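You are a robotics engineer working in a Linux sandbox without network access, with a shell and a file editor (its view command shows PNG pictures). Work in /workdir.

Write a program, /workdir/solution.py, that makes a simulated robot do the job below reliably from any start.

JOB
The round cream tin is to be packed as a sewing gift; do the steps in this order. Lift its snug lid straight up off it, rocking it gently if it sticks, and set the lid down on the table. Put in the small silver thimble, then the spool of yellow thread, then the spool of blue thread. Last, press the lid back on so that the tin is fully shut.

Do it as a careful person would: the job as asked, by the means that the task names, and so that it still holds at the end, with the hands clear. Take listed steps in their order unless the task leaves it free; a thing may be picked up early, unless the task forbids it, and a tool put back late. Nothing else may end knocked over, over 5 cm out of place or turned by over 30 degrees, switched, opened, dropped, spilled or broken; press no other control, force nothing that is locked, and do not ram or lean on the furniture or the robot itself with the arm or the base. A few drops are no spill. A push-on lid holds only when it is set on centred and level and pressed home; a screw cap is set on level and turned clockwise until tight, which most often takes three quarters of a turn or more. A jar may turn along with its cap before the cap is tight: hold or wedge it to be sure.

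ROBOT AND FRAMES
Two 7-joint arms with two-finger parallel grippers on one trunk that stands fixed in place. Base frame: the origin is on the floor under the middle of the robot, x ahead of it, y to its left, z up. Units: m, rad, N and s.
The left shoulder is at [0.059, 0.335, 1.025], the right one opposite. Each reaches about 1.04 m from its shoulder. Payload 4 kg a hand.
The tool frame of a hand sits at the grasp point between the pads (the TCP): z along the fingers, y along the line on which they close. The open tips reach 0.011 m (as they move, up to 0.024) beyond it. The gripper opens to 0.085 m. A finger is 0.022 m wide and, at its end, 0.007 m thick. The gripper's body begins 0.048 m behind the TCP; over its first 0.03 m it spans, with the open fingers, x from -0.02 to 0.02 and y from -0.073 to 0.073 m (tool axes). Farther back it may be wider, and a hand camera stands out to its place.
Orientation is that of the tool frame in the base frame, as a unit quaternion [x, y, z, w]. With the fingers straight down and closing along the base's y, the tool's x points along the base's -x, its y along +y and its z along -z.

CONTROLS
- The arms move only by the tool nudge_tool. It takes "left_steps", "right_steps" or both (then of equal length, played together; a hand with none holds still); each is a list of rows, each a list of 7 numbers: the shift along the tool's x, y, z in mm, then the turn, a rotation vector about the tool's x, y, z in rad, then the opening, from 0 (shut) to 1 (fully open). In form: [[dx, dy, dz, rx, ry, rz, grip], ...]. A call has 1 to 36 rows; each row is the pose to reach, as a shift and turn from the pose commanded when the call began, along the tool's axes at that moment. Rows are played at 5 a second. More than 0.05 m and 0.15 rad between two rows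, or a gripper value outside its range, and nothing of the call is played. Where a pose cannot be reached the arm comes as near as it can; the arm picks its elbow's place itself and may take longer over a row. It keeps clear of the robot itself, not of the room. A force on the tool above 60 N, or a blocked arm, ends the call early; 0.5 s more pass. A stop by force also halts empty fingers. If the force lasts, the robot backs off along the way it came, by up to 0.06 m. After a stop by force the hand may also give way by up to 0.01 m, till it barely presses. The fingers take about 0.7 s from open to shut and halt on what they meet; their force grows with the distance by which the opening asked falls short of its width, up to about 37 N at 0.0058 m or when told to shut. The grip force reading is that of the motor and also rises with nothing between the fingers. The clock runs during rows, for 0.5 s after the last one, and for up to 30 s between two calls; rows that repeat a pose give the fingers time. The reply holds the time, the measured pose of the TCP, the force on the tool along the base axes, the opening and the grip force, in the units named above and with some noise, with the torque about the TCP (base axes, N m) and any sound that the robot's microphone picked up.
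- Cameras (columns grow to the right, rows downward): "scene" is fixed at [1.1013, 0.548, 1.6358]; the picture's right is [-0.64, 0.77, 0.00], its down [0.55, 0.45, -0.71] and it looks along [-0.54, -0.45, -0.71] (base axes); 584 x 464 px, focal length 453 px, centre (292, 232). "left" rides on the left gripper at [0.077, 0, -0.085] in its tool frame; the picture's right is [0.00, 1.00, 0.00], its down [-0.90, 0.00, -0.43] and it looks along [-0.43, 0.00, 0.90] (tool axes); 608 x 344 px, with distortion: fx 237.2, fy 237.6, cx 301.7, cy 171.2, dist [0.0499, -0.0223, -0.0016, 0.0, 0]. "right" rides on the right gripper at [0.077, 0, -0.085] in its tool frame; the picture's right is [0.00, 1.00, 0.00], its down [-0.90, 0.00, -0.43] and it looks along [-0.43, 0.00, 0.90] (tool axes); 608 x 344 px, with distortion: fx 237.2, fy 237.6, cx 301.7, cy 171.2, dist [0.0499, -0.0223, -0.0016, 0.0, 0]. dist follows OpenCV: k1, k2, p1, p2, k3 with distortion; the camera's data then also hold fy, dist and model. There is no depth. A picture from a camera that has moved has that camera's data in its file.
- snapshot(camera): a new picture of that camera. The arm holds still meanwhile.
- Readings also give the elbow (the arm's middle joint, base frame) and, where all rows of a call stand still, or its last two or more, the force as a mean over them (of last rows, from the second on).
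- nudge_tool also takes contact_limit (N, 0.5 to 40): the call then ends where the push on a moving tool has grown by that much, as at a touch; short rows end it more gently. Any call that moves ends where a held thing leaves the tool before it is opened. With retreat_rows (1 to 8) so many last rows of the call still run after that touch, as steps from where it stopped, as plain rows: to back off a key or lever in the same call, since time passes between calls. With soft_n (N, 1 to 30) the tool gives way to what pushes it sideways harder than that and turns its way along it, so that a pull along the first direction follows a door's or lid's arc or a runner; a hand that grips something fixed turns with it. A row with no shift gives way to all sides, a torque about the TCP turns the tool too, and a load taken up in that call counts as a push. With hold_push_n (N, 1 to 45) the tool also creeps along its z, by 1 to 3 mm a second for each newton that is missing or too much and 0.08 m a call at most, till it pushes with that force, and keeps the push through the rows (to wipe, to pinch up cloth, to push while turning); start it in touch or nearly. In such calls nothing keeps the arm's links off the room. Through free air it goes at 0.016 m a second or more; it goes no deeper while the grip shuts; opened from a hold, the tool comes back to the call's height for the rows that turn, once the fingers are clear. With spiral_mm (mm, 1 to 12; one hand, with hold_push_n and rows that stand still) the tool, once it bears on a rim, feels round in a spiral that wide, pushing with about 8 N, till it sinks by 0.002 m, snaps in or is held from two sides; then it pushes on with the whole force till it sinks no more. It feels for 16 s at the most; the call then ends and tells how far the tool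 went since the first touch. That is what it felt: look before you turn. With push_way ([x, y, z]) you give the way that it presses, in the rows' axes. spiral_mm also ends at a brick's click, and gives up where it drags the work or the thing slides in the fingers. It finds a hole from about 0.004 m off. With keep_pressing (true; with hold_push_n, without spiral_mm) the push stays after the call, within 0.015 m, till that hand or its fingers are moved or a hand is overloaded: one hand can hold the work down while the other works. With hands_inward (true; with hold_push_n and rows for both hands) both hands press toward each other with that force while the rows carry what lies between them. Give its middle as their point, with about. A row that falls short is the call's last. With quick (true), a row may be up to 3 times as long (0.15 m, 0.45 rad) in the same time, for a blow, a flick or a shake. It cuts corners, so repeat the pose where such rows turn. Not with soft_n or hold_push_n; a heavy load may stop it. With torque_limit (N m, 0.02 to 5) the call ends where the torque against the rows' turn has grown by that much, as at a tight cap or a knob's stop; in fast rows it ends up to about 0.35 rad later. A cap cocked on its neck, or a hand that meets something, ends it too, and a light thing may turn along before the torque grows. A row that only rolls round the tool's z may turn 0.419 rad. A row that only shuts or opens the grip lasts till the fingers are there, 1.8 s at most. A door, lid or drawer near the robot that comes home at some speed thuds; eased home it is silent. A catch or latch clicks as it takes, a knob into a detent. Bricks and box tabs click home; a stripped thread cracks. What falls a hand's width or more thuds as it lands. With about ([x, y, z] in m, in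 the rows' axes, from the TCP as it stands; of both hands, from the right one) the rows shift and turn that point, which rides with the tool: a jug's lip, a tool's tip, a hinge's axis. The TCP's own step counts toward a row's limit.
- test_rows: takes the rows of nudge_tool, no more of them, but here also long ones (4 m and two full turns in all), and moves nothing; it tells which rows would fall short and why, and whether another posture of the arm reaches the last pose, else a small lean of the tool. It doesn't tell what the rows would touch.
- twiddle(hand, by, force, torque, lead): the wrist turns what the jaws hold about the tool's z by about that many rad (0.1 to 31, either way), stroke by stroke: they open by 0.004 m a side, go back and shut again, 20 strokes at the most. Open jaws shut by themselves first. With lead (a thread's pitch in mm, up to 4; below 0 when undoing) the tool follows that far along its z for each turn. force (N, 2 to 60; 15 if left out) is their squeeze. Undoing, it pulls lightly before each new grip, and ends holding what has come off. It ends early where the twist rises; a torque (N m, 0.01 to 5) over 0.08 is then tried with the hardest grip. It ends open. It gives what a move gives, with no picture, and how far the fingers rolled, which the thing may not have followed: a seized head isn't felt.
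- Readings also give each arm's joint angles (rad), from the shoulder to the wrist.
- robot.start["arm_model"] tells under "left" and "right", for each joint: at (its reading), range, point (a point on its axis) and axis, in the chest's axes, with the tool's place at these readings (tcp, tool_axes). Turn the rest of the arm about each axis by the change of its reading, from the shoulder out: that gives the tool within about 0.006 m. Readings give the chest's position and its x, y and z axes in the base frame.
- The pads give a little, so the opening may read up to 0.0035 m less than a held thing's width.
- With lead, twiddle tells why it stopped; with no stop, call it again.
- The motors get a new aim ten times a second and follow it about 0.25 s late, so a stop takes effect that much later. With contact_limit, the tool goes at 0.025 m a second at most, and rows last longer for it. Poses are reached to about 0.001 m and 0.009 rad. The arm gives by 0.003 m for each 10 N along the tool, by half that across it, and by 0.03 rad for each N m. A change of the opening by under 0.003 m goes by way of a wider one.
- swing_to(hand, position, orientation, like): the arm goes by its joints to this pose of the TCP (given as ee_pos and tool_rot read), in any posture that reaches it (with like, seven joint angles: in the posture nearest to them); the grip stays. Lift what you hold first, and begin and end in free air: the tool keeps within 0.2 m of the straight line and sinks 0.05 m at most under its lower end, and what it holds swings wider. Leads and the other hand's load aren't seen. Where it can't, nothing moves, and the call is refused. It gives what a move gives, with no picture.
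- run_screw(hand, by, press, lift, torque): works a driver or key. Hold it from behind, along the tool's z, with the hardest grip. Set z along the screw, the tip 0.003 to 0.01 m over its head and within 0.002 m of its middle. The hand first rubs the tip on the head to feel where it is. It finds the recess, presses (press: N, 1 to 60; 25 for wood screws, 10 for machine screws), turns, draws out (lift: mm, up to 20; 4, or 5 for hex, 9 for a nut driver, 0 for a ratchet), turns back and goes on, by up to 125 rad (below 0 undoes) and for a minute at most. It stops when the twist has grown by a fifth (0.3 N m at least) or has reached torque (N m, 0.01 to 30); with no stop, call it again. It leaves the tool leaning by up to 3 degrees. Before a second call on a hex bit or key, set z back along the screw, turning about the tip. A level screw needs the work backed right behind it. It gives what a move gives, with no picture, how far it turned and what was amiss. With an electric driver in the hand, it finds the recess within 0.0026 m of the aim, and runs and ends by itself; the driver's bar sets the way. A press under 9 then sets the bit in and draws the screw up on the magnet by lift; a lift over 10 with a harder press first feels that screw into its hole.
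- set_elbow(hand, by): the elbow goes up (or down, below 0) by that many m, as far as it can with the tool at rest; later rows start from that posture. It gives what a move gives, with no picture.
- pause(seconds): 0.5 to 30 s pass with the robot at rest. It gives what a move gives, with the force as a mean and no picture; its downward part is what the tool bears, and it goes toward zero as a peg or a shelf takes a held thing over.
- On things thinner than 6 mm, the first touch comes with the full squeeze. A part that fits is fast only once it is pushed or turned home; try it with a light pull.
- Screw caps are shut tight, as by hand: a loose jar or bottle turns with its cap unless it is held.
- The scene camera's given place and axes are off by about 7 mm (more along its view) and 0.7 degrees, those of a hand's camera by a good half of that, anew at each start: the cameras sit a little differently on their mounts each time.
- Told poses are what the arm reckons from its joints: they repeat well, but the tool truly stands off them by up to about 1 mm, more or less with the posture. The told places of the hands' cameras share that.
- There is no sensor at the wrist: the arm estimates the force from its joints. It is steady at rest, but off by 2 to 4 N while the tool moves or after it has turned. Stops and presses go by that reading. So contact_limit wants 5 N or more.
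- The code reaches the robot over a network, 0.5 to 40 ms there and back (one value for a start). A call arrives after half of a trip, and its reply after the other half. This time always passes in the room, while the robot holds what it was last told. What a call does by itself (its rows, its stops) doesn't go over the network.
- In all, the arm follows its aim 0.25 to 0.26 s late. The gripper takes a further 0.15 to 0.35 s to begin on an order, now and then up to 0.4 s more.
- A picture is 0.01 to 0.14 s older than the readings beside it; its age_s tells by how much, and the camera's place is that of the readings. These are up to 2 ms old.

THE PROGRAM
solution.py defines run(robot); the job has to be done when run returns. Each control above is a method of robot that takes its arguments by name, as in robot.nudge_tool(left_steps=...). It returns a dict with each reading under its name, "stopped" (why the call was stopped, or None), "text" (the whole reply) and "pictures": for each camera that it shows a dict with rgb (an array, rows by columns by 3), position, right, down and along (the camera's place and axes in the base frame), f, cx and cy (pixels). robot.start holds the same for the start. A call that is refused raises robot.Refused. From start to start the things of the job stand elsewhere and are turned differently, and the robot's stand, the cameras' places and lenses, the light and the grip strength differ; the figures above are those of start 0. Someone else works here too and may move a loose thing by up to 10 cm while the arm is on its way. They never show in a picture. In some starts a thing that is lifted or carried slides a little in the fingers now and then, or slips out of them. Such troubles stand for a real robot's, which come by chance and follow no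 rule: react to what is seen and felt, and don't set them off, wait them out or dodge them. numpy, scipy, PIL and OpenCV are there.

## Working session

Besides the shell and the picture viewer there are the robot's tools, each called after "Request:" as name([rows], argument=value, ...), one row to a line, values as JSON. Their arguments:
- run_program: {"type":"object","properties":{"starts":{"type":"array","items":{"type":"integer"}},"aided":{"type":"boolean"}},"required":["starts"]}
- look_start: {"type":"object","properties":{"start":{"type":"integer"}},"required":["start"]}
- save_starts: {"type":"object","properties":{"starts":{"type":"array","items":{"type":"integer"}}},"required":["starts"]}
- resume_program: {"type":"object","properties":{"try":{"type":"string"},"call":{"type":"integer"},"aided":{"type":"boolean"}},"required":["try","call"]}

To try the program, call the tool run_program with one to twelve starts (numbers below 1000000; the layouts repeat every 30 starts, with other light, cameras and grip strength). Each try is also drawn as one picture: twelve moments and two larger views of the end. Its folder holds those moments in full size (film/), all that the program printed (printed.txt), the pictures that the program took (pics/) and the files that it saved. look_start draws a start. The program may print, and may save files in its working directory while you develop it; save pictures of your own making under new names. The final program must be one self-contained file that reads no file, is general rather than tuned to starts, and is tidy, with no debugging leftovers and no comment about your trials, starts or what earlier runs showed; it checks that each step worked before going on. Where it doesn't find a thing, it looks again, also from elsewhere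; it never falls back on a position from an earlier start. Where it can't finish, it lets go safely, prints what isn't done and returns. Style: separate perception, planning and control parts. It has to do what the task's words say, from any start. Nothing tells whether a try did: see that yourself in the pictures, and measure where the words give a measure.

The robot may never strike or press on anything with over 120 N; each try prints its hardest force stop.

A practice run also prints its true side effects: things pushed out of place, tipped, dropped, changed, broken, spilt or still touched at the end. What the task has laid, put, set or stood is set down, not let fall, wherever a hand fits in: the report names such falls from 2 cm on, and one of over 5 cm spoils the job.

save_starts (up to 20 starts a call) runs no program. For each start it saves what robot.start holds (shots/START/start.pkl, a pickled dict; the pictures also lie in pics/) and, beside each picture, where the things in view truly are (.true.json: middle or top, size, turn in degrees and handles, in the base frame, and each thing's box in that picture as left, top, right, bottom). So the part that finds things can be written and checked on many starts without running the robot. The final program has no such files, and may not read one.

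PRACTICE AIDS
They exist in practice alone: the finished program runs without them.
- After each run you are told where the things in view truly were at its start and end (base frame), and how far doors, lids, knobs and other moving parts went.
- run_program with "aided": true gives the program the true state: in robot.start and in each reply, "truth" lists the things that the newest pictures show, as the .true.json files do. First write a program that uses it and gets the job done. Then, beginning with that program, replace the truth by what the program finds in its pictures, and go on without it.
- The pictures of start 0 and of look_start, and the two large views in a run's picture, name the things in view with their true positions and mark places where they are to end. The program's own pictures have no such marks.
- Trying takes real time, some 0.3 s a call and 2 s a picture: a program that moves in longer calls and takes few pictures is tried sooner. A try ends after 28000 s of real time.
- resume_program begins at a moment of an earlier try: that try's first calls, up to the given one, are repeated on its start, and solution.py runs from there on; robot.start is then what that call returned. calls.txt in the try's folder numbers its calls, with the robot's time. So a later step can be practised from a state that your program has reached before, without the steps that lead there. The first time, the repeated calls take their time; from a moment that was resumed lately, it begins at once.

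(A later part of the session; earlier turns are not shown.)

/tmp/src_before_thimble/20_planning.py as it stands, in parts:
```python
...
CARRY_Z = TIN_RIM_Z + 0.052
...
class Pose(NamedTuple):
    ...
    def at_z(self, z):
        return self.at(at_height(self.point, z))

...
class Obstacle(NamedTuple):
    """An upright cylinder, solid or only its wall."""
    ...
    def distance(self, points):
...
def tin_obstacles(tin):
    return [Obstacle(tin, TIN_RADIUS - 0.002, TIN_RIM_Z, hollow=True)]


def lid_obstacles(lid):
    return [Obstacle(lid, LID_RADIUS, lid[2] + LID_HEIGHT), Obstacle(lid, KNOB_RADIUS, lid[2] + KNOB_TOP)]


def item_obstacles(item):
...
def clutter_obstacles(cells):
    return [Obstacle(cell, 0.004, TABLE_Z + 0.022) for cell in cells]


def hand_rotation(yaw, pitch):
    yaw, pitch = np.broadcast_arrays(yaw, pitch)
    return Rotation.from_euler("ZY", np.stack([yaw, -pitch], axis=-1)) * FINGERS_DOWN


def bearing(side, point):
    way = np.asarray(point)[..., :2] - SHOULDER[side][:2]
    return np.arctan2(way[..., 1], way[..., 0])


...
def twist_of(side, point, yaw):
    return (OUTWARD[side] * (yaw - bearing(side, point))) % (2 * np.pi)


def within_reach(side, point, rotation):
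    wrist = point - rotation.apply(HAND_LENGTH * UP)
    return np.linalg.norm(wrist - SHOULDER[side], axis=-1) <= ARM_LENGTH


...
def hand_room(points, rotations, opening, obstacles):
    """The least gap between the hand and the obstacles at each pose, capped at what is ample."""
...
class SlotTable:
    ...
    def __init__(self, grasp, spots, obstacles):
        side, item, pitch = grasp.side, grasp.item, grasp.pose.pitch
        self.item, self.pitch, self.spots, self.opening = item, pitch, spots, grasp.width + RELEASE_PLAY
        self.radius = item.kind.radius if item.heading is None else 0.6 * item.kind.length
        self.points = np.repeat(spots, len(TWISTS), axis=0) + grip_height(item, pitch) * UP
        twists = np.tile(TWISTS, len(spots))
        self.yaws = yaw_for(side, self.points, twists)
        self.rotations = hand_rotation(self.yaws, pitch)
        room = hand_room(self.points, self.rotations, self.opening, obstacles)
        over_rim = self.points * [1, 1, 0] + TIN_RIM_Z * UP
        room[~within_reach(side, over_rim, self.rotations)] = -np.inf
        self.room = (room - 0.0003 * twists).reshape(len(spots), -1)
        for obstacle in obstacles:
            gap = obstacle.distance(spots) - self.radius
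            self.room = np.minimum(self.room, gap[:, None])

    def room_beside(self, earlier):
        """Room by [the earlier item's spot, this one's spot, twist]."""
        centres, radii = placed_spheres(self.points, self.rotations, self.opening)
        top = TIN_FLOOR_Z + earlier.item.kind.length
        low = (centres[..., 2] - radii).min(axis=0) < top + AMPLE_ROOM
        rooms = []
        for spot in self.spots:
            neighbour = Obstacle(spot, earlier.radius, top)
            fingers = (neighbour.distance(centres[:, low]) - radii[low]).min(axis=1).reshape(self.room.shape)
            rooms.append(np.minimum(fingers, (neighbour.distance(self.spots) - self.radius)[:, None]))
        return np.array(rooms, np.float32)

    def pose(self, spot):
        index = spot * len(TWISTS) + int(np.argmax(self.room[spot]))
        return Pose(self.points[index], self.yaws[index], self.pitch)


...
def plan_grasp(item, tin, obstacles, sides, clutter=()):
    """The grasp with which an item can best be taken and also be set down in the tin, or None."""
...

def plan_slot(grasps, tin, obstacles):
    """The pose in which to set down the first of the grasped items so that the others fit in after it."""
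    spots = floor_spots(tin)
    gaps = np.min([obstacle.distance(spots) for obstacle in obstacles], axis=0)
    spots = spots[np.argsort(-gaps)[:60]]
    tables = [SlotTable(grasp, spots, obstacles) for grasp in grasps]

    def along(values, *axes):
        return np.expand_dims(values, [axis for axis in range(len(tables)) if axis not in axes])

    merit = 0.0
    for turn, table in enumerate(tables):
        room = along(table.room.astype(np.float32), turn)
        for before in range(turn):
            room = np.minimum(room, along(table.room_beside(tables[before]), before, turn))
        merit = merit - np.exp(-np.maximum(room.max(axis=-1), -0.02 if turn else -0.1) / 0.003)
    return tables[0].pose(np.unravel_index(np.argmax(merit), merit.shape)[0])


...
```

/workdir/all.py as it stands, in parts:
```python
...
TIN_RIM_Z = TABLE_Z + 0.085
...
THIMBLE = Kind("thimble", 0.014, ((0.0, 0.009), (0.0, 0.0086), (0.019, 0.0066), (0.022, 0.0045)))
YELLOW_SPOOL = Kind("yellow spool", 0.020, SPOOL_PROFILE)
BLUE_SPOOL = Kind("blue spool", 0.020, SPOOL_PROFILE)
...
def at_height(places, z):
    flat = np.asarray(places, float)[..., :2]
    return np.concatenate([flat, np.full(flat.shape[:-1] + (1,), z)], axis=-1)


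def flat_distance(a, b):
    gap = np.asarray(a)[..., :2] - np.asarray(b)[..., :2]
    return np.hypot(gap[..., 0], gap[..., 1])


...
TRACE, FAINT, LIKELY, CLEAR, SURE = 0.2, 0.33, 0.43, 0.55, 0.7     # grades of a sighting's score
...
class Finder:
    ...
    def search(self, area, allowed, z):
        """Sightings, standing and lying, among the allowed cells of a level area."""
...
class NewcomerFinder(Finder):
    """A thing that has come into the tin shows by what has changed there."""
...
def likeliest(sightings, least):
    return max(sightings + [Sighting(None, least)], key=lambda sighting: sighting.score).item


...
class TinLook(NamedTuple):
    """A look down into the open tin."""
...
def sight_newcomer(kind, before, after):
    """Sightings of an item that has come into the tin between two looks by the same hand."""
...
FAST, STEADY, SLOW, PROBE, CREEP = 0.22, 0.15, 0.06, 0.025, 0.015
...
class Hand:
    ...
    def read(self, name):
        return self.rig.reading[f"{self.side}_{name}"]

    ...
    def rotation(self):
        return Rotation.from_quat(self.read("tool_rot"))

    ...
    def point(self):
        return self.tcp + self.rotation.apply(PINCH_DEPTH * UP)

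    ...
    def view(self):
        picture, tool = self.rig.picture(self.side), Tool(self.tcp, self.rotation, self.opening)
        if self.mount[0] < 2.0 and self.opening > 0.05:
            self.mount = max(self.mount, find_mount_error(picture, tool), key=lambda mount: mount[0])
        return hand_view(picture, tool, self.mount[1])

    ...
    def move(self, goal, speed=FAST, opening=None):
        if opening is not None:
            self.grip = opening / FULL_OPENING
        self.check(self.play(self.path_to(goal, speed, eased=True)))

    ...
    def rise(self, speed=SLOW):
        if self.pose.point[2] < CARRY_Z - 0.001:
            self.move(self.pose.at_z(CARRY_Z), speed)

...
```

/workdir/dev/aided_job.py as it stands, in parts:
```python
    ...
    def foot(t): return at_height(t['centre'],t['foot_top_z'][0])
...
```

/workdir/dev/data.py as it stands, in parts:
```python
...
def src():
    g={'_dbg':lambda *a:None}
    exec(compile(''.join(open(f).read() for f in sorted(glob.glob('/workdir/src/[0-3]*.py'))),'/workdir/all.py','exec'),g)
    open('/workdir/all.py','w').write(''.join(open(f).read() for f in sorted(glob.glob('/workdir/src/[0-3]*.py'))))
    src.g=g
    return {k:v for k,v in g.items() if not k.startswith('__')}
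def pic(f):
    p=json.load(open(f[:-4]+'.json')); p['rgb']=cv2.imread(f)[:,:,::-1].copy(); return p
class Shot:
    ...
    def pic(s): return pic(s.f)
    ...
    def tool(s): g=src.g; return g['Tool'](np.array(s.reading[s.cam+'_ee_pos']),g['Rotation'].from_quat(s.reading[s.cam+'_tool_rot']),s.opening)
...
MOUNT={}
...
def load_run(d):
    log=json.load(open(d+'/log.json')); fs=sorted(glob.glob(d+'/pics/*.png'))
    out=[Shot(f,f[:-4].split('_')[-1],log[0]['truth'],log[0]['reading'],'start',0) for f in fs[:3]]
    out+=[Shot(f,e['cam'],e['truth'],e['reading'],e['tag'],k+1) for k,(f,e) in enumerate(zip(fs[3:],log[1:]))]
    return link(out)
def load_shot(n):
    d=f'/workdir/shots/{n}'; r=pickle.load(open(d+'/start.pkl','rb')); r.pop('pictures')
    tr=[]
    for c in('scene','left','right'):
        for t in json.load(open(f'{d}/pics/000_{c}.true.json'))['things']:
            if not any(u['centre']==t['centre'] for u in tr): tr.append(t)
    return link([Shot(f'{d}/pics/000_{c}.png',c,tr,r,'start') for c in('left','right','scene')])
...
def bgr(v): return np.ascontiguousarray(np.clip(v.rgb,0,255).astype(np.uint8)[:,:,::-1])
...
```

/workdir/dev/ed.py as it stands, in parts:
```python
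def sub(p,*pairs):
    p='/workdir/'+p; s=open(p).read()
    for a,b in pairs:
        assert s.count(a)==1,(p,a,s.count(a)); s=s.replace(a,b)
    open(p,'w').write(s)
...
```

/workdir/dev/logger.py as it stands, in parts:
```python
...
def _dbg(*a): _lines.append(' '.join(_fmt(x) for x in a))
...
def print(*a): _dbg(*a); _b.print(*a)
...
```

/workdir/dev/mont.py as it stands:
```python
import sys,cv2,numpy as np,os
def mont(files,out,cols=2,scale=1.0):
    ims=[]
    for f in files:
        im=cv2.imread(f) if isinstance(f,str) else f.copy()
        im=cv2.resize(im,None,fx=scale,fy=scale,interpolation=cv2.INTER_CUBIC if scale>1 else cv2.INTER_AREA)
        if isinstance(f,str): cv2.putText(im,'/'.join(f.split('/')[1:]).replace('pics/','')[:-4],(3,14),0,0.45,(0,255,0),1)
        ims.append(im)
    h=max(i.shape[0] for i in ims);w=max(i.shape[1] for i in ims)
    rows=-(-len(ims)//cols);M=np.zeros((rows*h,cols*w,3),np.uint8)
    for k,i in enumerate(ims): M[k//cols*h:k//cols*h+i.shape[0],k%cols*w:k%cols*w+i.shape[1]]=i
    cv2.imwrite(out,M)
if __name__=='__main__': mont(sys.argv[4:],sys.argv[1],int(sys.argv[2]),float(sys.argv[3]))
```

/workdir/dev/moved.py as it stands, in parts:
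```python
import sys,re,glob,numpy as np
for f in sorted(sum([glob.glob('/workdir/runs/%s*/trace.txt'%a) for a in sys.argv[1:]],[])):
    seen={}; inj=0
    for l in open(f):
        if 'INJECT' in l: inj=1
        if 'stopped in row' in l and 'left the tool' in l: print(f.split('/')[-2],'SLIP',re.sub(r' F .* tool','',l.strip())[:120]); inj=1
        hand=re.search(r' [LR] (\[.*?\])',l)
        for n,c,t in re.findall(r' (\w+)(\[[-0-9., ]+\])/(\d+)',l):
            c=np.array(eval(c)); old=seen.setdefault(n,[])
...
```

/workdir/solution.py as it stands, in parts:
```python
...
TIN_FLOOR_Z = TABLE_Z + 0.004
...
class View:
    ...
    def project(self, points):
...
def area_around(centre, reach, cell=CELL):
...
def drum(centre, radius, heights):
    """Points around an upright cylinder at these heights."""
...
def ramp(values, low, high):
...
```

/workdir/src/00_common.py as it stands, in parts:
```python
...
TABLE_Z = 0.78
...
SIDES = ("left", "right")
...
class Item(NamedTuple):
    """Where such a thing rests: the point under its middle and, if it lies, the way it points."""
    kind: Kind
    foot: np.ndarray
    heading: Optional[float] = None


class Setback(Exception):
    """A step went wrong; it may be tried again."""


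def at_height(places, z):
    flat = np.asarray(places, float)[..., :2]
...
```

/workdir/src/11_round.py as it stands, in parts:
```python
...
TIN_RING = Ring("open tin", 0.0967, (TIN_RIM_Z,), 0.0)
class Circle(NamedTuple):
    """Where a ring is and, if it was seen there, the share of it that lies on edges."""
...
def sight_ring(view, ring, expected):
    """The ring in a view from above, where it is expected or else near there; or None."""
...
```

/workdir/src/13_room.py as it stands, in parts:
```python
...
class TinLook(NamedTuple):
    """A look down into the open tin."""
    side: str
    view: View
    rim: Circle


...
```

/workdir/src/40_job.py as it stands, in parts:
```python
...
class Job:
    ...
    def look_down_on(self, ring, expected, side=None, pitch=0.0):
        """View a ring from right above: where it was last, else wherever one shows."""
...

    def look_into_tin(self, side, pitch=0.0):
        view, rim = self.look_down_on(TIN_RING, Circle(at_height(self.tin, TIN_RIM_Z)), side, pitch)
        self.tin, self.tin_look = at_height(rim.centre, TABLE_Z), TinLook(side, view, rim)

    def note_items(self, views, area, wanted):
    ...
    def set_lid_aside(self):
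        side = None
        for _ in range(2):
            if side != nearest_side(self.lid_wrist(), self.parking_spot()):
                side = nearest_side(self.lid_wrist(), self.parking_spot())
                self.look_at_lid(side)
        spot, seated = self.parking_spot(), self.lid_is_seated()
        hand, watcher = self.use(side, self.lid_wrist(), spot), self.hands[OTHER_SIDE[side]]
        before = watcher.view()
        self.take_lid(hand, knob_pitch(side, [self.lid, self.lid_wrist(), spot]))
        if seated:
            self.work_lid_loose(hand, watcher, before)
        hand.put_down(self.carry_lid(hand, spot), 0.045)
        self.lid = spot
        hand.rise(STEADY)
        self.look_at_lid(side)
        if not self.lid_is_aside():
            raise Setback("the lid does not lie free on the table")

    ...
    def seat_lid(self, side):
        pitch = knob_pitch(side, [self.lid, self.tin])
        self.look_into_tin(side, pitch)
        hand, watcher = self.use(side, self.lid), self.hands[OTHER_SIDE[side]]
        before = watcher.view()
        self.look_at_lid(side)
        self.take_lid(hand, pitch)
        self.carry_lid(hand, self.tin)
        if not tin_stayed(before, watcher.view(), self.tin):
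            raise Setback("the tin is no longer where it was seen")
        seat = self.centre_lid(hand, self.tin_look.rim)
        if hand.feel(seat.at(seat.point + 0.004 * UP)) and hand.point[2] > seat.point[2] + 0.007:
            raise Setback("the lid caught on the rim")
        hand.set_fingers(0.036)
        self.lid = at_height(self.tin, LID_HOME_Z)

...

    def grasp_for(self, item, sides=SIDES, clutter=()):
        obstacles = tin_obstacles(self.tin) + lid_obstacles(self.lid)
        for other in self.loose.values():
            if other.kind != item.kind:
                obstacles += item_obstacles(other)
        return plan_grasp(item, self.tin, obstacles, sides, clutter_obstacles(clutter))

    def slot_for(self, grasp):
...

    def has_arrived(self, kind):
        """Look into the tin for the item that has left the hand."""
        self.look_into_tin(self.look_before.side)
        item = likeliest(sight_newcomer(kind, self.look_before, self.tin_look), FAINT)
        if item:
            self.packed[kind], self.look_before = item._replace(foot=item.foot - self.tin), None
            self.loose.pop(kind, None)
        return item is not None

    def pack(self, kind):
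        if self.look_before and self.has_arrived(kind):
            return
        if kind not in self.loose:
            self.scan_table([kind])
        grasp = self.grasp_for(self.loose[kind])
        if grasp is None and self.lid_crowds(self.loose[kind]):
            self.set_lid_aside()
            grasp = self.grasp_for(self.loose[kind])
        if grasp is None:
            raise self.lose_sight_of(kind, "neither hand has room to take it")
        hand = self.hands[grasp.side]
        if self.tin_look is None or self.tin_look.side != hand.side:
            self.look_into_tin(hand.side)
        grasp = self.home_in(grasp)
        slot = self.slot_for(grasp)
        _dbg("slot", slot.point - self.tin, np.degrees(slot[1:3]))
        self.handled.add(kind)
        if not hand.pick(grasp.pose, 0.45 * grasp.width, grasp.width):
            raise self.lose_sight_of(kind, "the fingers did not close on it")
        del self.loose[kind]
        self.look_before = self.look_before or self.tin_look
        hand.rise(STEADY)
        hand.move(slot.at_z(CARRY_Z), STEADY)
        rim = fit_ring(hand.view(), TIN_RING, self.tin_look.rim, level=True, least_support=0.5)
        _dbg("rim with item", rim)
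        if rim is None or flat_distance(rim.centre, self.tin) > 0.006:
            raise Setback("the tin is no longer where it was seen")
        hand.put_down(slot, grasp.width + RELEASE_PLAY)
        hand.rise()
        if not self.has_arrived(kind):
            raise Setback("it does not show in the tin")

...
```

View /workdir/v/a234.png

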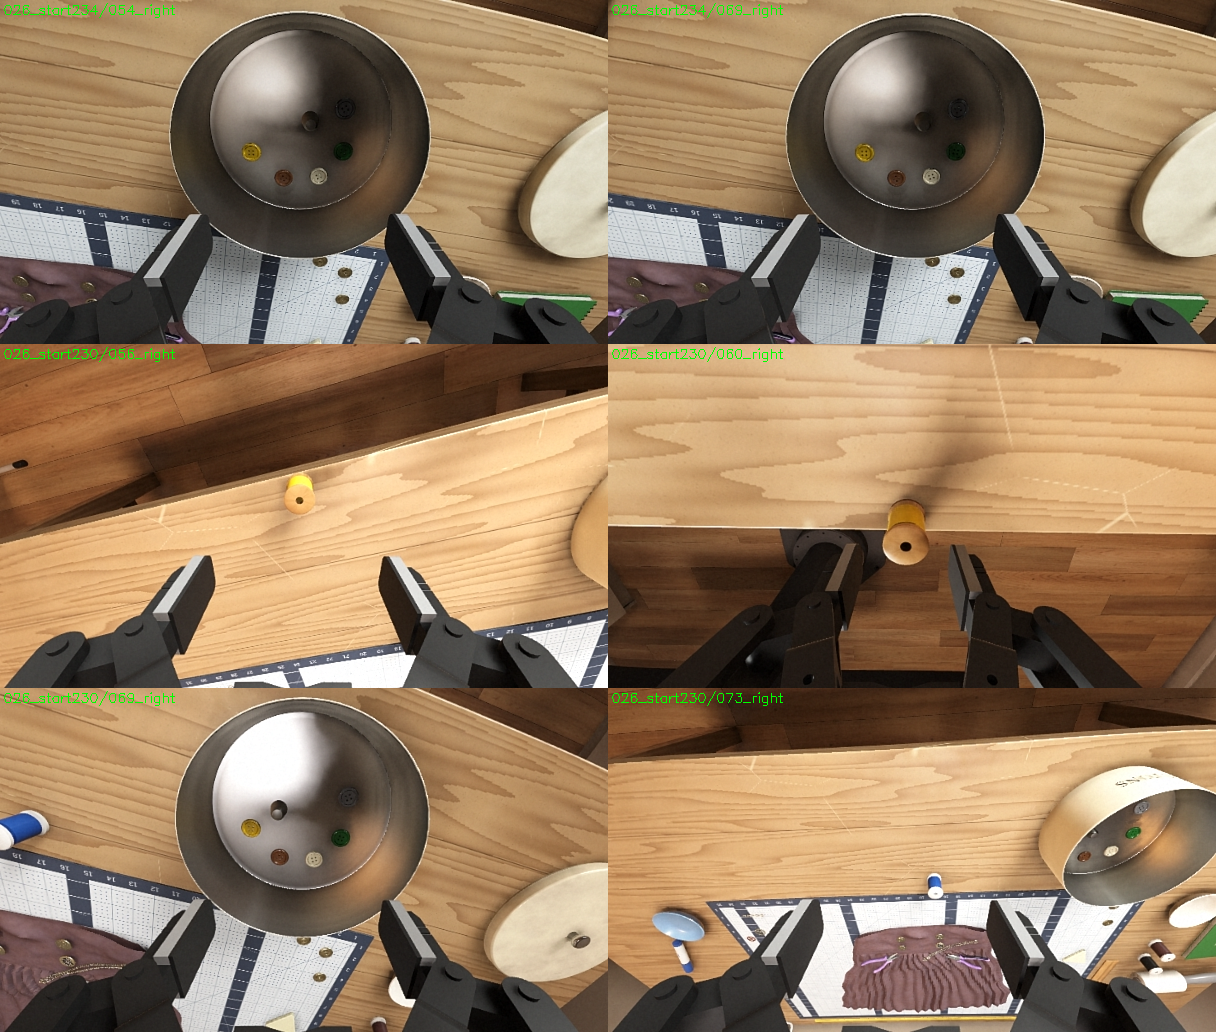

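```bash
cd /workdir; cat > dev/fin.py <<'EOF'
# views from final-build runs (no log): the tool's pose follows from the camera's told place
import sys; sys.path.insert(0,'/workdir/dev')
from data import *
def tool_of(p,opening=0.085):
    g=src.g
    if not hasattr(tool_of,'rel'):
        s=load_shot(0)[0]; q=s.pic; t=s.tool
        A=np.array([q['right'],q['down'],q['along']]).T
        tool_of.rel=(t.rotation.inv()*g['Rotation'].from_matrix(A), t.rotation.inv().apply(np.array(q['position'])-t.tcp))
    R=g['Rotation'].from_matrix(np.array([p['right'],p['down'],p['along']]).T)*tool_of.rel[0].inv()
    return g['Tool'](np.array(p['position'])-R.apply(tool_of.rel[1]),R,opening)
def fview(f,opening=0.085):
    g=src.g; cam=f[:-4].split('_')[-1]; f0=os.path.dirname(f)+'/000_%s.png'%cam
    if f0 not in MOUNT: p0=pic(f0); MOUNT[f0]=g['find_mount_error'](p0,tool_of(p0))[1]
    p=pic(f); return g['hand_view'](p,tool_of(p,opening),MOUNT[f0])
EOF
cat > /tmp/t.py <<'EOF'
import sys; sys.path.insert(0,'dev')
from fin import *
globals().update(src())
P='runs/026_start234/pics/'
L=[]
for f in('054_right','069_right'):
    v=fview(P+f+'.png'); rim=sight_ring(v,TIN_RING,Circle(np.array([.64,-.05,TIN_RIM_Z]))); print(v.position,rim); L.append(TinLook('right',v,rim))
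print(MOUNT)
got={}
orig=NewcomerFinder.__init__
def init(self,view,kind,change): got['c']=change; orig(self,view,kind,change)
NewcomerFinder.__init__=init
for s in sorted(sight_newcomer(YELLOW_SPOOL,*L),key=lambda s:-s.score)[:4]: print(s.item.foot,s.item.heading,s.score)
mont([bgr(L[1].view),cv2.cvtColor((255*got['c']).astype(np.uint8),cv2.COLOR_GRAY2BGR)],'v/a.png',2)
EOF
python /tmp/t.py; python dev/moved.py 0 2>/dev/null | grep SLIP; python - <<'EOF'
import glob,re,numpy as np
for f in sorted(glob.glob('/workdir/runs/*/trace.txt')):
    L=open(f).read().split('\n')
    for i,l in enumerate(L):
        if 'left the tool' in l and 'lid' not in l.split(' F ')[0]:
            h=re.search(r' [LR] (\[.*?\])',l); h=np.array(eval(h.group(1)))
            c=[(n,np.array(eval(c)),t) for x in L[i:i+3] for n,c,t in re.findall(r' (thimble|spool)(\[[-0-9., ]+\])/(\d+)',x)]
            print(f.split('/')[-2],'inj' if 'INJECT' in L[i-1] else 'REAL',h.round(3),[(n,(1000*(c-h)[:2]).round().tolist(),c[2],t) for n,c,t in c[-1:]])
EOF
```

```text
[ 0.56780825 -0.06239688  1.03284993] Circle(centre=array([ 0.64044392, -0.05118916,  0.86371783]), tilt=array([-0.0020959 , -0.00945248]), support=np.float64(0.9540229885057471))
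[ 0.56851067 -0.06710774  1.03384437] Circle(centre=array([ 0.64069904, -0.05104562,  0.86336883]), tilt=array([-0.002589  , -0.00737927]), support=np.float64(0.9195402298850575))
{'runs/026_start234/pics/000_right.png': array([1.90358112e-03, 1.99637006e-05, 4.37147893e-03, 2.15936698e-03])}
[ 0.59329904 -0.03864562  0.784     ] None 0.3502353279326557
[ 0.59319904 -0.03864562  0.784     ] None 0.3496533398652638
[ 0.59329904 -0.03854562  0.784     ] None 0.349251752547161
[ 0.59599904 -0.02804562  0.784     ] 4.76038898038469 0.33618477146028314
008_start4 SLIP #60 64.9  move R [0.6316, -0.2895, 0.9174]   spool[0.664, -0.342, 0.794]/90
009_start26 SLIP #106 107.2  move L [0.64, 0.3013, 0.8436]
011_start15 SLIP #35 63.1  move<pack L [0.6075, 0.1064, 0.93] ['heard: thud']  thimble[0.596, 0.212, 0.788]/96
011_start15 SLIP #82 141.1  move<rise<carry_lid R [0.6313, -0.4937, 0.9248]   lid[0.63, -0.499, 0.797]/0
011_start4 SLIP #53 95.8  move<pack R [0.6297, -0.2344, 0.9314]   spool[0.658, -0.246, 0.794]/90
017_start15 SLIP #70 127.2  move<pack R [0.6641, -0.1711, 0.9305] ['heard: thud']  spool[0.708, -0.287, 0.794]/90
017_start15 SLIP #101 177.2  move<rise<carry_lid R [0.6331, -0.6356, 0.8951]   lid[0.632, -0.636, 0.797]/0
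018_start101 SLIP #136 229.8  move<rise<carry_lid L [0.6401, 0.275, 0.9316]
023_start135 SLIP #69 135.4  move<pack R [0.6888, -0.1736, 0.9312] ['heard: thud']  spool[0.721, -0.311, 0.794]/90
008_start4 REAL [ 0.632 -0.29   0.917] [('spool', [32.0, -53.0], np.float64(0.794), '90')]
009_start26 REAL [0.64  0.301 0.844] []
011_start15 REAL [0.608 0.106 0.93 ] [('thimble', [-12.0, 106.0], np.float64(0.788), '96')]
011_start4 REAL [ 0.63  -0.234  0.931] [('spool', [28.0, -12.0], np.float64(0.794), '90')]
014_start108 inj [0.529 0.18  0.931] [('thimble', [21.0, -29.0], np.float64(0.788), '96')]
015_start108 inj [0.528 0.18  0.931] [('thimble', [-14.0, 43.0], np.float64(0.788), '96')]
015_start108 inj [ 0.597 -0.089  0.931] [('spool', [-706.0, -403.0], np.float64(0.014), '90')]
017_start15 REAL [ 0.664 -0.171  0.93 ] [('spool', [44.0, -116.0], np.float64(0.794), '90')]
018_start100 inj [0.587 0.148 0.931] [('thimble', [-36.0, 4.0], np.float64(0.788), '96')]
018_start100 inj [ 0.692 -0.141  0.932] [('spool', [-90.0, -153.0], np.float64(0.801), '0')]
018_start100 inj [ 0.624 -0.176  0.931] [('spool', [-14.0, -8.0], np.float64(0.801), '0')]
018_start101 inj [0.574 0.259 0.931] [('thimble', [-18.0, 55.0], np.float64(0.807), '4')]
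018_start101 inj [ 0.6   -0.027  0.932] [('spool', [-19.0, -41.0], np.float64(0.801), '0')]
018_start101 inj [0.603 0.031 0.931] [('spool', [1.0, 1.0], np.float64(0.805), '0')]
018_start103 inj [0.614 0.163 0.931] [('thimble', [4.0, 22.0], np.float64(0.788), '96')]
018_start104 inj [0.64  0.211 0.93 ] [('thimble', [-4.0, 20.0], np.float64(0.788), '96')]
018_start106 inj [0.458 0.161 0.931] [('thimble', [174.0, 63.0], np.float64(0.788), '96')]
018_start106 inj [ 0.475 -0.035  0.93 ] [('spool', [22.0, 68.0], np.float64(0.798), '90')]
018_start108 inj [0.528 0.181 0.931] [('thimble', [19.0, -343.0], np.float64(0.008), '96')]
018_start111 inj [ 0.685 -0.034  0.931] [('thimble', [0.0, -7.0], np.float64(0.795), '0')]
018_start111 inj [ 0.667 -0.196  0.931] [('spool', [66.0, -11.0], np.float64(0.801), '180')]
018_start112 inj [0.668 0.056 0.93 ] [('thimble', [102.0, 99.0], np.float64(0.788), '96')]
018_start112 inj [ 0.679 -0.302  0.93 ] [('spool', [57.0, 0.0], np.float64(0.801), '0')]
018_start112 inj [ 0.719 -0.239  0.931] [('spool', [6.0, -41.0], np.float64(0.794), '90')]
021_start103 inj [0.629 0.136 0.931] [('thimble', [-65.0, 123.0], np.float64(0.804), '95')]
021_start103 inj [ 0.625 -0.065  0.931] [('spool', [-42.0, -41.0], np.float64(0.794), '90')]
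021_start103 inj [ 0.599 -0.058  0.931] [('spool', [-71.0, -43.0], np.float64(0.794), '90')]
021_start104 inj [0.641 0.21  0.931] [('thimble', [68.0, -74.0], np.float64(0.791), '0')]
021_start104 inj [ 0.646 -0.055  0.932] [('spool', [5.0, -62.0], np.float64(0.794), '90')]
021_start104 inj [ 0.603 -0.03   0.931] [('spool', [-75.0, -113.0], np.float64(0.794), '90')]
023_start135 REAL [ 0.689 -0.174  0.931] [('spool', [32.0, -137.0], np.float64(0.794), '90')]
```

View /workdir/v/a.png

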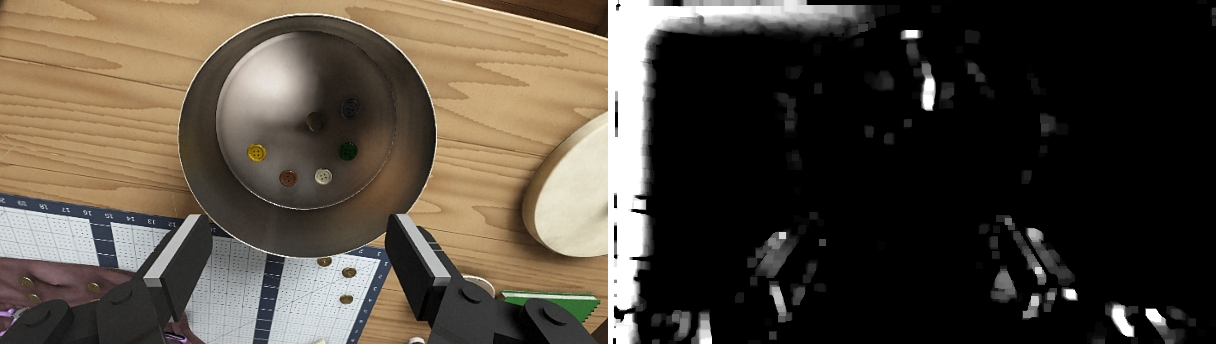

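```bash
cd /workdir; cat > dev/pairs.py <<'EOF'
# pairs of looks into the tin (same hand, consecutive) with what is truly new; cached
import sys; sys.path.insert(0,'/workdir/dev')
from fin import *
globals().update(src())
def build():
    out=[]
    for d in sorted(glob.glob('/workdir/runs/0*')):
        if d.split('/')[-1]<'011' or not os.path.exists(d+'/log.json'): continue
        last={}
        for s in load_run(d):
            if 'look_into_tin' not in s.tag or not s.T('button tin') or s.cam=='scene' or not s.tag.startswith('look_down_on'): continue
            tin=np.array(s.T('button tin')[0]['centre']); v=s.view
            rim=sight_ring(v,TIN_RING,Circle(at_height(tin,TIN_RIM_Z)))
            if rim is None or flat_distance(s.tool.tcp,tin)>.02: continue
            look=(s.f,tuple(rim))
            inside={n:[t['centre']+[t['tilt']] for t in s.T(n) if flat_distance(t['centre'],tin)<0.095] for n in('thimble','thread spool')}
            if s.cam in last:
                b,bi=last[s.cam]
                new=[(n,c) for n in inside for c in inside[n] if all(flat_distance(c,o)>0.01 for o in bi[n])]
                if len(new)<2: out.append((s.name,b,look,new,len(inside['thread spool'])))
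            last[s.cam]=(look,inside)
    for r,a,b,y in (('026_start234','054_right','069_right',-.05),('026_start230','054_right','069_right',.05),('026_start230','054_right','103_right',.05)):
        L=[]
        for f in(a,b):
            f='/workdir/runs/%s/pics/%s.png'%(r,f); L.append((f,tuple(sight_ring(fview(f),TIN_RING,Circle(np.array([.64,y,TIN_RIM_Z]))))))
        out.append((r+'/'+b,*L,[],0))
    pickle.dump((out,MOUNT),open('/tmp/pairs.pkl','wb'))
if not os.path.exists('/tmp/pairs.pkl'): build()
PAIRS,M=pickle.load(open('/tmp/pairs.pkl','rb')); MOUNT.update(M)
def look(l): return TinLook(*['x',fview(l[0]),Circle(*l[1])]+[None]*(len(TinLook._fields)-3))
def one(p):
    name,b,a,new,ns=p; rows=[]; b,a=look(b),look(a); gap=1000*np.linalg.norm(a.view.position-b.view.position)
    for kind in (THIMBLE,YELLOW_SPOOL if ns-len(new)<1 else BLUE_SPOOL):
        if new and (new[0][0]=='thimble')!=(kind==THIMBLE): continue
        got=sight_newcomer(kind,b,a)
        T=max([g.score for g in got if flat_distance(g.item.foot,new[0][1])<0.012],default=0) if new else None
        F=max([g.score for g in got if not new or flat_distance(g.item.foot,new[0][1])>0.035],default=0)
        rows.append((kind==THIMBLE,T,F,name+'(%.0fmm%s)'%(gap,' lying' if new and 30<new[0][1][3]<150 else '')))
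    return rows
if __name__=='__main__':
    from multiprocessing import Pool
    cv2.setNumThreads(1)
    rows=sum(Pool().map(one,PAIRS),[])
    f=lambda R,i:' '.join('%.2f:%s'%(r[i],r[3]) for r in R)
    for k in(True,False):
        R=[r for r in rows if r[0]==k]; T=sorted([r for r in R if r[1] is not None],key=lambda r:r[1]); N=sorted([r for r in R if r[1] is None],key=lambda r:-r[2])
        print('thimble' if k else 'spool',len(T),len(N),np.percentile([r[1] for r in T],[10,50,90]).round(2)); print(' true',f(T[:6],1)); print(' false',f(sorted(T,key=lambda r:-r[2])[:4],2)); print(' none new',f(N[:8],2))
EOF
nproc; time python dev/pairs.py
```

```text
2
thimble 44 75 [0.61 0.91 1.13]
 true 0.46:018_106/127_right(1mm lying) 0.48:018_106/123_left(2mm lying) 0.51:018_112/073_left(1mm lying) 0.60:018_100/070_left(2mm lying) 0.60:023_140/050_left(1mm) 0.63:021_103/069_left(1mm lying)
 false 0.36:017_22/052_left(4mm) 0.34:018_106/127_right(1mm lying) 0.29:011_22/052_left(3mm) 0.27:023_134/050_left(2mm)
 none new 0.41:026_start234/069_right(5mm) 0.27:018_111/145_left(3mm) 0.26:018_112/143_right(1mm) 0.21:011_15/046_left(4mm) 0.19:023_135/116_right(0mm) 0.17:018_108/149_left(1mm) 0.15:018_108/044_left(2mm) 0.14:018_108/082_left(1mm)
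spool 83 75 [0.63 0.84 0.98]
 true 0.47:023_138/076_right(1mm) 0.55:023_141/105_right(2mm) 0.55:011_23/106_right(1mm) 0.56:017_23/094_right(1mm) 0.56:023_142/100_right(1mm) 0.57:018_112/166_right(1mm lying)
 false 0.39:017_115/085_right(1mm) 0.37:017_114/096_right(0mm) 0.35:017_16/095_right(0mm) 0.35:017_17/096_right(1mm)
 none new 0.35:026_start234/069_right(5mm) 0.21:018_111/145_left(3mm) 0.17:023_135/116_right(0mm) 0.15:018_112/143_right(1mm) 0.15:011_15/046_left(4mm) 0.13:018_100/046_left(2mm) 0.10:018_108/149_left(1mm) 0.10:018_108/082_left(1mm)
real	1m2.431s
user	1m28.801s
sys	0m2.690s
```

```bash
cd /workdir; cp -r src /tmp/src_v1; cp solution.py /tmp/solution_v1.py; cat > /tmp/v.py <<'EOF'
import sys; sys.path.insert(0,'dev')
import pairs
from pairs import *
from multiprocessing import Pool
cv2.setNumThreads(1)
class NF(Finder):
    def __init__(self, view, kind, change, fresh):
        super().__init__(view, kind, change)
        if V['mask']: self.edges *= cv2.dilate(cv2.blur(change, (5, 5)), np.ones((9, 9), np.uint8))[..., None]
        self.edges *= fresh[...,None]
    cues=NewcomerFinder.cues
def sn(kind,before,after):
    floor, shift = drum(after.rim.centre, 0.06, [TIN_FLOOR_Z]), at_height(after.rim.centre - before.rim.centre, 0)
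    old_floor = floor - shift if np.linalg.norm(shift) > 0.003 else floor
    warp, _ = cv2.findHomography(before.view.project(old_floor), after.view.project(floor))
    old = cv2.warpPerspective(before.view.rgb, warp, after.view.clear.shape[::-1])
    old, new = (cv2.GaussianBlur(np.log(image + 20), (0, 0), 1.0) for image in (old, after.view.rgb))
    old += cv2.GaussianBlur(new - old, (0, 0), 20.0)
    leeway = np.ones((3, 3), np.uint8)
    difference = new - np.clip(new, cv2.erode(old, leeway), cv2.dilate(old, leeway))
    solid = cv2.morphologyEx(cv2.medianBlur(np.linalg.norm(difference, axis=2), 5), cv2.MORPH_OPEN, np.ones((7, 7)))
    so,sw=(np.sqrt(np.square(np.gradient(i,axis=(0,1))).sum(axis=(0,3))) for i in(old,new))
    if V['mode']==0: fresh=np.ones_like(so)
    if V['mode']==1: fresh=cv2.dilate(ramp(sw/(so+V['e']),1.0,V['hi']),leeway)
    if V['mode']==2:
        sd=np.sqrt(np.square(np.gradient(new-old,axis=(0,1))).sum(axis=(0,3)))
        fresh=ramp(sd/(sw+V['e']),V['lo'],V['hi'])
    finder = NF(after.view, kind, ramp(solid, 0.04, 0.2),fresh.astype(np.float32))
    area = area_around(after.rim.centre, 0.14)
    return finder.search(area, flat_distance(area, after.rim.centre) < 0.09, TIN_FLOOR_Z)
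pairs.sight_newcomer=sn
for V in eval(sys.argv[1]):
    with Pool() as p: rows=sum(p.map(one,PAIRS),[])
    print(V)
    for k in(True,False):
        R=[r for r in rows if r[0]==k]; T=[r for r in R if r[1] is not None]; N=[r for r in R if r[1] is None]
        print('  ','thimble' if k else 'spool  ','true',np.sort([r[1] for r in T])[:5].round(2),'false',np.sort([r[2] for r in T])[::-1][:3].round(2),'none',np.sort([r[2] for r in N])[::-1][:4].round(2))
EOF
time python /tmp/v.py "[dict(mode=1,mask=1,e=0.003,hi=2.0),dict(mode=2,mask=1,e=0.003,lo=0.3,hi=0.7),dict(mode=2,mask=1,e=0.006,lo=0.2,hi=0.7),dict(mode=2,mask=0,e=0.01,lo=0.3,hi=0.7)]"
```

```text
{'mode': 1, 'mask': 1, 'e': 0.003, 'hi': 2.0}
   thimble true [0.46 0.48 0.51 0.59 0.59] false [0.31 0.31 0.3 ] none [0.43 0.28 0.22 0.2 ]
   spool   true [0.46 0.52 0.54 0.55 0.56] false [0.39 0.34 0.34] none [0.34 0.15 0.14 0.13]
{'mode': 2, 'mask': 1, 'e': 0.003, 'lo': 0.3, 'hi': 0.7}
   thimble true [0.46 0.46 0.52 0.54 0.57] false [0.33 0.32 0.28] none [0.38 0.28 0.23 0.18]
   spool   true [0.47 0.52 0.54 0.56 0.56] false [0.54 0.38 0.36] none [0.3  0.18 0.13 0.11]
{'mode': 2, 'mask': 1, 'e': 0.006, 'lo': 0.2, 'hi': 0.7}
   thimble true [0.46 0.46 0.52 0.54 0.57] false [0.33 0.32 0.29] none [0.37 0.28 0.23 0.19]
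   spool   true [0.47 0.52 0.54 0.56 0.56] false [0.55 0.38 0.36] none [0.31 0.19 0.13 0.12]
{'mode': 2, 'mask': 0, 'e': 0.01, 'lo': 0.3, 'hi': 0.7}
   thimble true [0.47 0.55 0.56 0.56 0.56] false [0.34 0.34 0.33] none [0.37 0.31 0.31 0.28]
   spool   true [0.47 0.58 0.58 0.58 0.59] false [0.39 0.36 0.34] none [0.31 0.2  0.2  0.19]
real	2m38.198s
user	4m44.858s
sys	0m21.496s
```

```bash
cd /workdir; cat > /tmp/e.py <<'EOF'
import sys; sys.path.insert(0,'dev')
from ed import *
sub('src/13_room.py',
 ('''    """A look down into the open tin."""
    side: str
    view: View
    rim: Circle
''','''    """A look down into the open tin, and where the hand stood for it."""
    side: str
    view: View
    rim: Circle
    standpoint: np.ndarray
'''))
sub('src/00_common.py',
 ('''    heading: Optional[float] = None

''','''    heading: Optional[float] = None

    @property
    def spread(self):
        """The radius of the ground that it covers."""
        return self.kind.radius if self.heading is None else 0.6 * self.kind.length

'''))
sub('src/20_planning.py',
 ('''        self.radius = item.kind.radius if item.heading is None else 0.6 * item.kind.length
''',''),
 ("gap = obstacle.distance(spots) - self.radius","gap = obstacle.distance(spots) - item.spread"),
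 ("Obstacle(spot, earlier.radius, top)","Obstacle(spot, earlier.item.spread, top)"),
 ("(neighbour.distance(self.spots) - self.radius)","(neighbour.distance(self.spots) - self.item.spread)"),
 ('''def plan_slot(grasps, tin, obstacles):''','''def plan_lift(grasp, tin, obstacles):
    """The pose to lift a gripped item to: on a slant, in from the table's near edge, as far as there is room."""
    side, item, start = grasp.side, grasp.item, grasp.pose
    for inward in np.arange(tin[0] - start.point[0], 0.02, -0.02):
        for aside in (0.0, 0.04, -0.04, 0.08, -0.08):
            top = at_height(start.point + [inward, aside, 0.0], CARRY_Z)
            yaw = start.yaw + bearing(side, top) - bearing(side, start.point)
            ways = np.linspace(0, top - start.point)
            rotations = hand_rotation(np.linspace(start.yaw, yaw), start.pitch)
            rooms = [hand_room(start.point + ways, rotations, grasp.width, obstacles)]
            rooms += [obstacle.distance(item.foot + ways) - item.spread for obstacle in obstacles]
            if within_reach(side, top, rotations[-1]) and all(room.min() >= min(room[0], 0.012) for room in rooms):
                return start._replace(point=top, yaw=yaw)
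    return start.at_z(CARRY_Z)


def plan_slot(grasps, tin, obstacles):'''))
sub('src/40_job.py',
 ('''    def look_into_tin(self, side, pitch=0.0):
        view, rim = self.look_down_on(TIN_RING, Circle(at_height(self.tin, TIN_RIM_Z)), side, pitch)
        self.tin, self.tin_look = at_height(rim.centre, TABLE_Z), TinLook(side, view, rim)
''','''    def look_into_tin(self, side, over, pitch=0.0):
        view, rim = self.look_down_on(TIN_RING, Circle(at_height(over, TIN_RIM_Z)), side, pitch)
        self.tin, self.tin_look = at_height(rim.centre, TABLE_Z), TinLook(side, view, rim, self.hands[side].pose.point)
'''),
 ("self.look_into_tin(side, pitch)","self.look_into_tin(side, self.tin, pitch)"),
 ("self.look_into_tin(hand.side)","self.look_into_tin(hand.side, self.tin)"),
 ('''    def grasp_for(self, item, sides=SIDES, clutter=()):
        obstacles = tin_obstacles(self.tin) + lid_obstacles(self.lid)
        for other in self.loose.values():
            if other.kind != item.kind:
                obstacles += item_obstacles(other)
        return plan_grasp(item, self.tin, obstacles, sides, clutter_obstacles(clutter))
''','''    def obstacles_for(self, item):
        obstacles = tin_obstacles(self.tin) + lid_obstacles(self.lid)
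        for other in self.loose.values():
            if other.kind != item.kind:
                obstacles += item_obstacles(other)
        return obstacles

    def grasp_for(self, item, sides=SIDES, clutter=()):
        return plan_grasp(item, self.tin, self.obstacles_for(item), sides, clutter_obstacles(clutter))
'''),
 ('''    def has_arrived(self, kind):
        """Look into the tin for the item that has left the hand."""
        self.look_into_tin(self.look_before.side)
        item = likeliest(sight_newcomer(kind, self.look_before, self.tin_look), FAINT)
''','''    def has_arrived(self, kind, least_score):
        """Look into the tin for the item that has left the hand, from the same spot so that the shadows stay."""
        self.look_into_tin(self.look_before.side, self.look_before.standpoint)
        item = likeliest(sight_newcomer(kind, self.look_before, self.tin_look), least_score)
'''),
 ("if self.look_before and self.has_arrived(kind):","if self.look_before and self.has_arrived(kind, min(self.least_score[kind], LIKELY)):"),
 ("if not self.has_arrived(kind):","if not self.has_arrived(kind, FAINT):"),
 ('''        slot = self.slot_for(grasp)
        _dbg("slot", slot.point - self.tin, np.degrees(slot[1:3]))
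''','''        lift, slot = plan_lift(grasp, self.tin, self.obstacles_for(grasp.item)), self.slot_for(grasp)
        _dbg("slot", slot.point - self.tin, np.degrees(slot[1:3]), "lift", lift.point - grasp.pose.point)
'''),
 ('''        hand.rise(STEADY)
        hand.move(slot.at_z(CARRY_Z), STEADY)
''','''        hand.move(lift, STEADY)
        hand.move(slot.at_z(CARRY_Z), STEADY)
'''))
EOF
python /tmp/e.py; sh dev/build.sh; cat > /tmp/t.py <<'EOF'
import sys,time; sys.path.insert(0,'dev')
from data import *
globals().update(src())
for n in range(30):
    s=load_shot(n)[0]; tin=at_height(s.T('button tin')[0]['centre'],TABLE_Z)
    items=[Item(THIMBLE,at_height(t['centre'],TABLE_Z)) for t in s.T('thimble')]+[Item(YELLOW_SPOOL,at_height(t['centre'],TABLE_Z)) for t in s.T('thread spool')]
    out=[]
    for it in items:
        if it.foot[0]>tin[0]-0.06: continue
        ob=tin_obstacles(tin)+sum([item_obstacles(o) for o in items if o is not it],[])
        g=plan_grasp(it,tin,ob,SIDES); t=time.time(); p=plan_lift(g,tin,ob)
        out.append('%s %s tw%.0f p%.0f -> %s'%(it.kind.name[-5:],(100*(it.foot-tin)[:2]).round().tolist(),np.degrees(twist_of(g.side,it.foot,g.pose.yaw)),np.degrees(g.pose.pitch),(100*(p.point-it.foot)[:2]).round().tolist()))
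    if out: print(n,' | '.join(out))
EOF
python /tmp/t.py; P=runs/026_start225/pics; ls $P/*.png | xargs -n1 basename | sed -n 15,26p | tr '\n' ' '
```

```text
1721 solution.py
0 spool [-8.0, -31.0] tw15 p0 -> [8.0, 0.0]
1 spool [-9.0, -36.0] tw15 p0 -> [9.0, 0.0]
3 spool [-10.0, -18.0] tw15 p0 -> [10.0, 0.0]
6 imble [-10.0, 20.0] tw15 p0 -> [10.0, 0.0] | spool [-11.0, -29.0] tw15 p0 -> [11.0, 0.0]
7 imble [-12.0, 36.0] tw15 p0 -> [12.0, 0.0] | spool [-12.0, -14.0] tw15 p0 -> [12.0, 0.0] | spool [-10.0, -33.0] tw15 p0 -> [10.0, 0.0]
8 spool [-12.0, -16.0] tw15 p0 -> [12.0, 0.0]
9 spool [-12.0, -15.0] tw15 p0 -> [12.0, 0.0]
10 imble [-12.0, 43.0] tw15 p0 -> [12.0, 0.0]
11 imble [-11.0, 41.0] tw15 p0 -> [11.0, 0.0] | spool [-10.0, -33.0] tw15 p0 -> [10.0, 0.0]
12 spool [-12.0, -22.0] tw15 p0 -> [12.0, 0.0]
13 spool [-9.0, -17.0] tw15 p0 -> [9.0, 0.0]
14 spool [-13.0, -39.0] tw15 p0 -> [13.0, 0.0]
16 imble [-6.0, 34.0] tw15 p0 -> [6.0, 0.0]
18 imble [-11.0, 13.0] tw15 p0 -> [11.0, 0.0]
19 spool [-10.0, -41.0] tw15 p0 -> [10.0, 0.0]
20 imble [-9.0, 29.0] tw15 p0 -> [9.0, 0.0] | spool [-13.0, -38.0] tw15 p0 -> [13.0, 0.0]
23 spool [-10.0, -18.0] tw15 p0 -> [10.0, 0.0] | spool [-7.0, -39.0] tw15 p0 -> [7.0, 0.0]
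24 spool [-7.0, -32.0] tw15 p0 -> [7.0, 0.0] | spool [-11.0, -41.0] tw15 p0 -> [11.0, 0.0]
25 spool [-8.0, -17.0] tw15 p0 -> [8.0, 0.0]
27 spool [-7.0, -19.0] tw15 p0 -> [7.0, 0.0]
29 spool [-7.0, -41.0] tw15 p0 -> [7.0, 0.0] | spool [-12.0, -33.0] tw15 p0 -> [12.0, 0.0]
051_left.png 055_right.png 058_right.png 062_right.png 065_right.png 068_left.png 069_right.png 072_right.png 074_right.png 078_right.png 084_right.png 092_right.png 
```

```bash
cd /workdir; P=runs/026_start225/pics; python dev/mont.py v/a.png 2 0.9 $P/058_right.png $P/062_right.png $P/065_right.png $P/069_right.png
```

```text
(no output)
```

View /workdir/v/a.png

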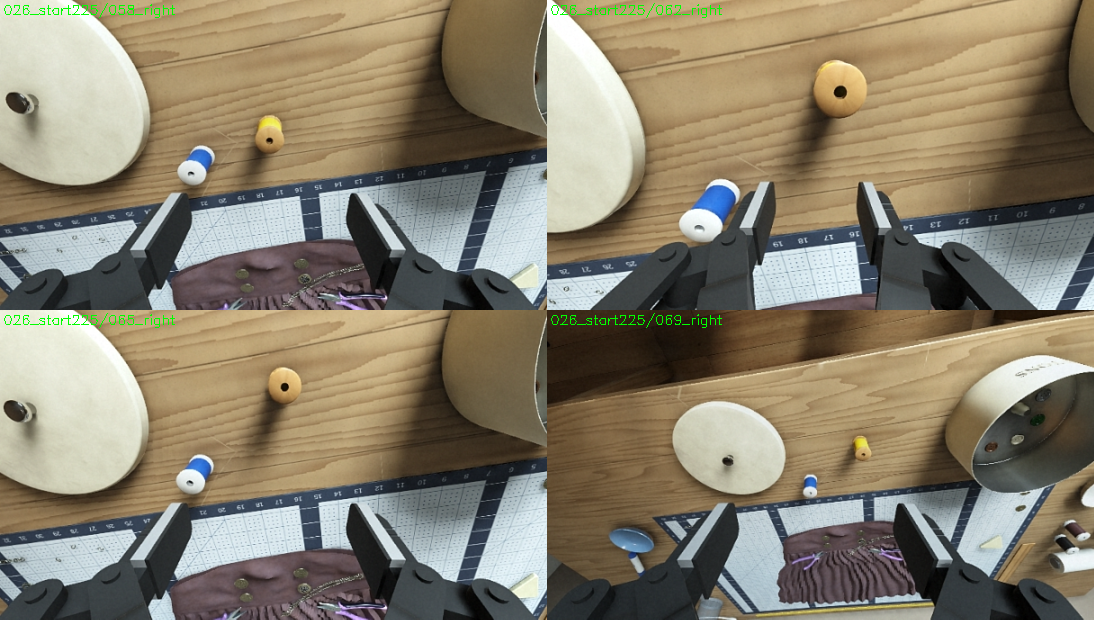

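Request:
run_program(starts=[230,234], aided=true)

```text
start 230: the program ran to its end; ended at 174 s after 99 calls; force stops 0; side effects: none; picture: runs/027_start230/film.png
truly, at the start (base frame, m): button tin middle [0.64, 0.05, 0.822], turned -90.0 degrees; thimble middle [0.547, 0.342, 0.791], turned -133.0 degrees; thread spool middle [0.514, -0.328, 0.801], turned 110.0 degrees; thread spool middle [0.739, -0.225, 0.801], turned -32.0 degrees; lid middle [0.64, 0.05, 0.868], turned -90.0 degrees
truly, at the end (base frame, m): button tin middle [0.64, 0.05, 0.822], turned -90.0 degrees; lid middle [0.64, 0.05, 0.868], turned -90.0 degrees; white dish middle [0.84, 0.31, 0.79], turned -90.0 degrees
truly, parts that move: chain-nose pliers grip turns from 17 (shut) to 0 (open) degrees: 17 at the start, 17 to 17 on the way, 17 at the end; chain-nose pliers grip turns from 21 (shut) to 0 (open) degrees: 20.8 at the start, 20.8 to 20.8 on the way, 20.8 at the end; chain-nose pliers grip turns from 17 (shut) to 0 (open) degrees: 17 at the start, 17 to 17 on the way, 17 at the end; chain-nose pliers grip turns from 21 (shut) to 0 (open) degrees: 20.8 at the start, 20.8 to 20.8 on the way, 20.8 at the end
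The tin is packed and shut.

start 234: the program ran to its end; ended at 197 s after 107 calls; force stops 0; side effects: none; picture: runs/027_start234/film.png
truly, at the start (base frame, m): button tin middle [0.64, -0.05, 0.822], turned -90.0 degrees; thimble middle [0.708, 0.172, 0.791], turned 40.0 degrees; thread spool middle [0.572, -0.365, 0.801], turned -125.0 degrees; thread spool middle [0.529, -0.458, 0.801], turned -100.0 degrees; lid middle [0.64, -0.05, 0.868], turned -90.0 degrees
truly, at the end (base frame, m): button tin middle [0.64, -0.051, 0.822], turned -90.0 degrees; lid middle [0.64, -0.051, 0.868], turned -88.0 degrees; white dish middle [0.84, 0.21, 0.79], turned -90.0 degrees
truly, parts that move: chain-nose pliers grip turns from 17 (shut) to 0 (open) degrees: 17 at the start, 17 to 17 on the way, 17 at the end
The tin is packed and shut.
```

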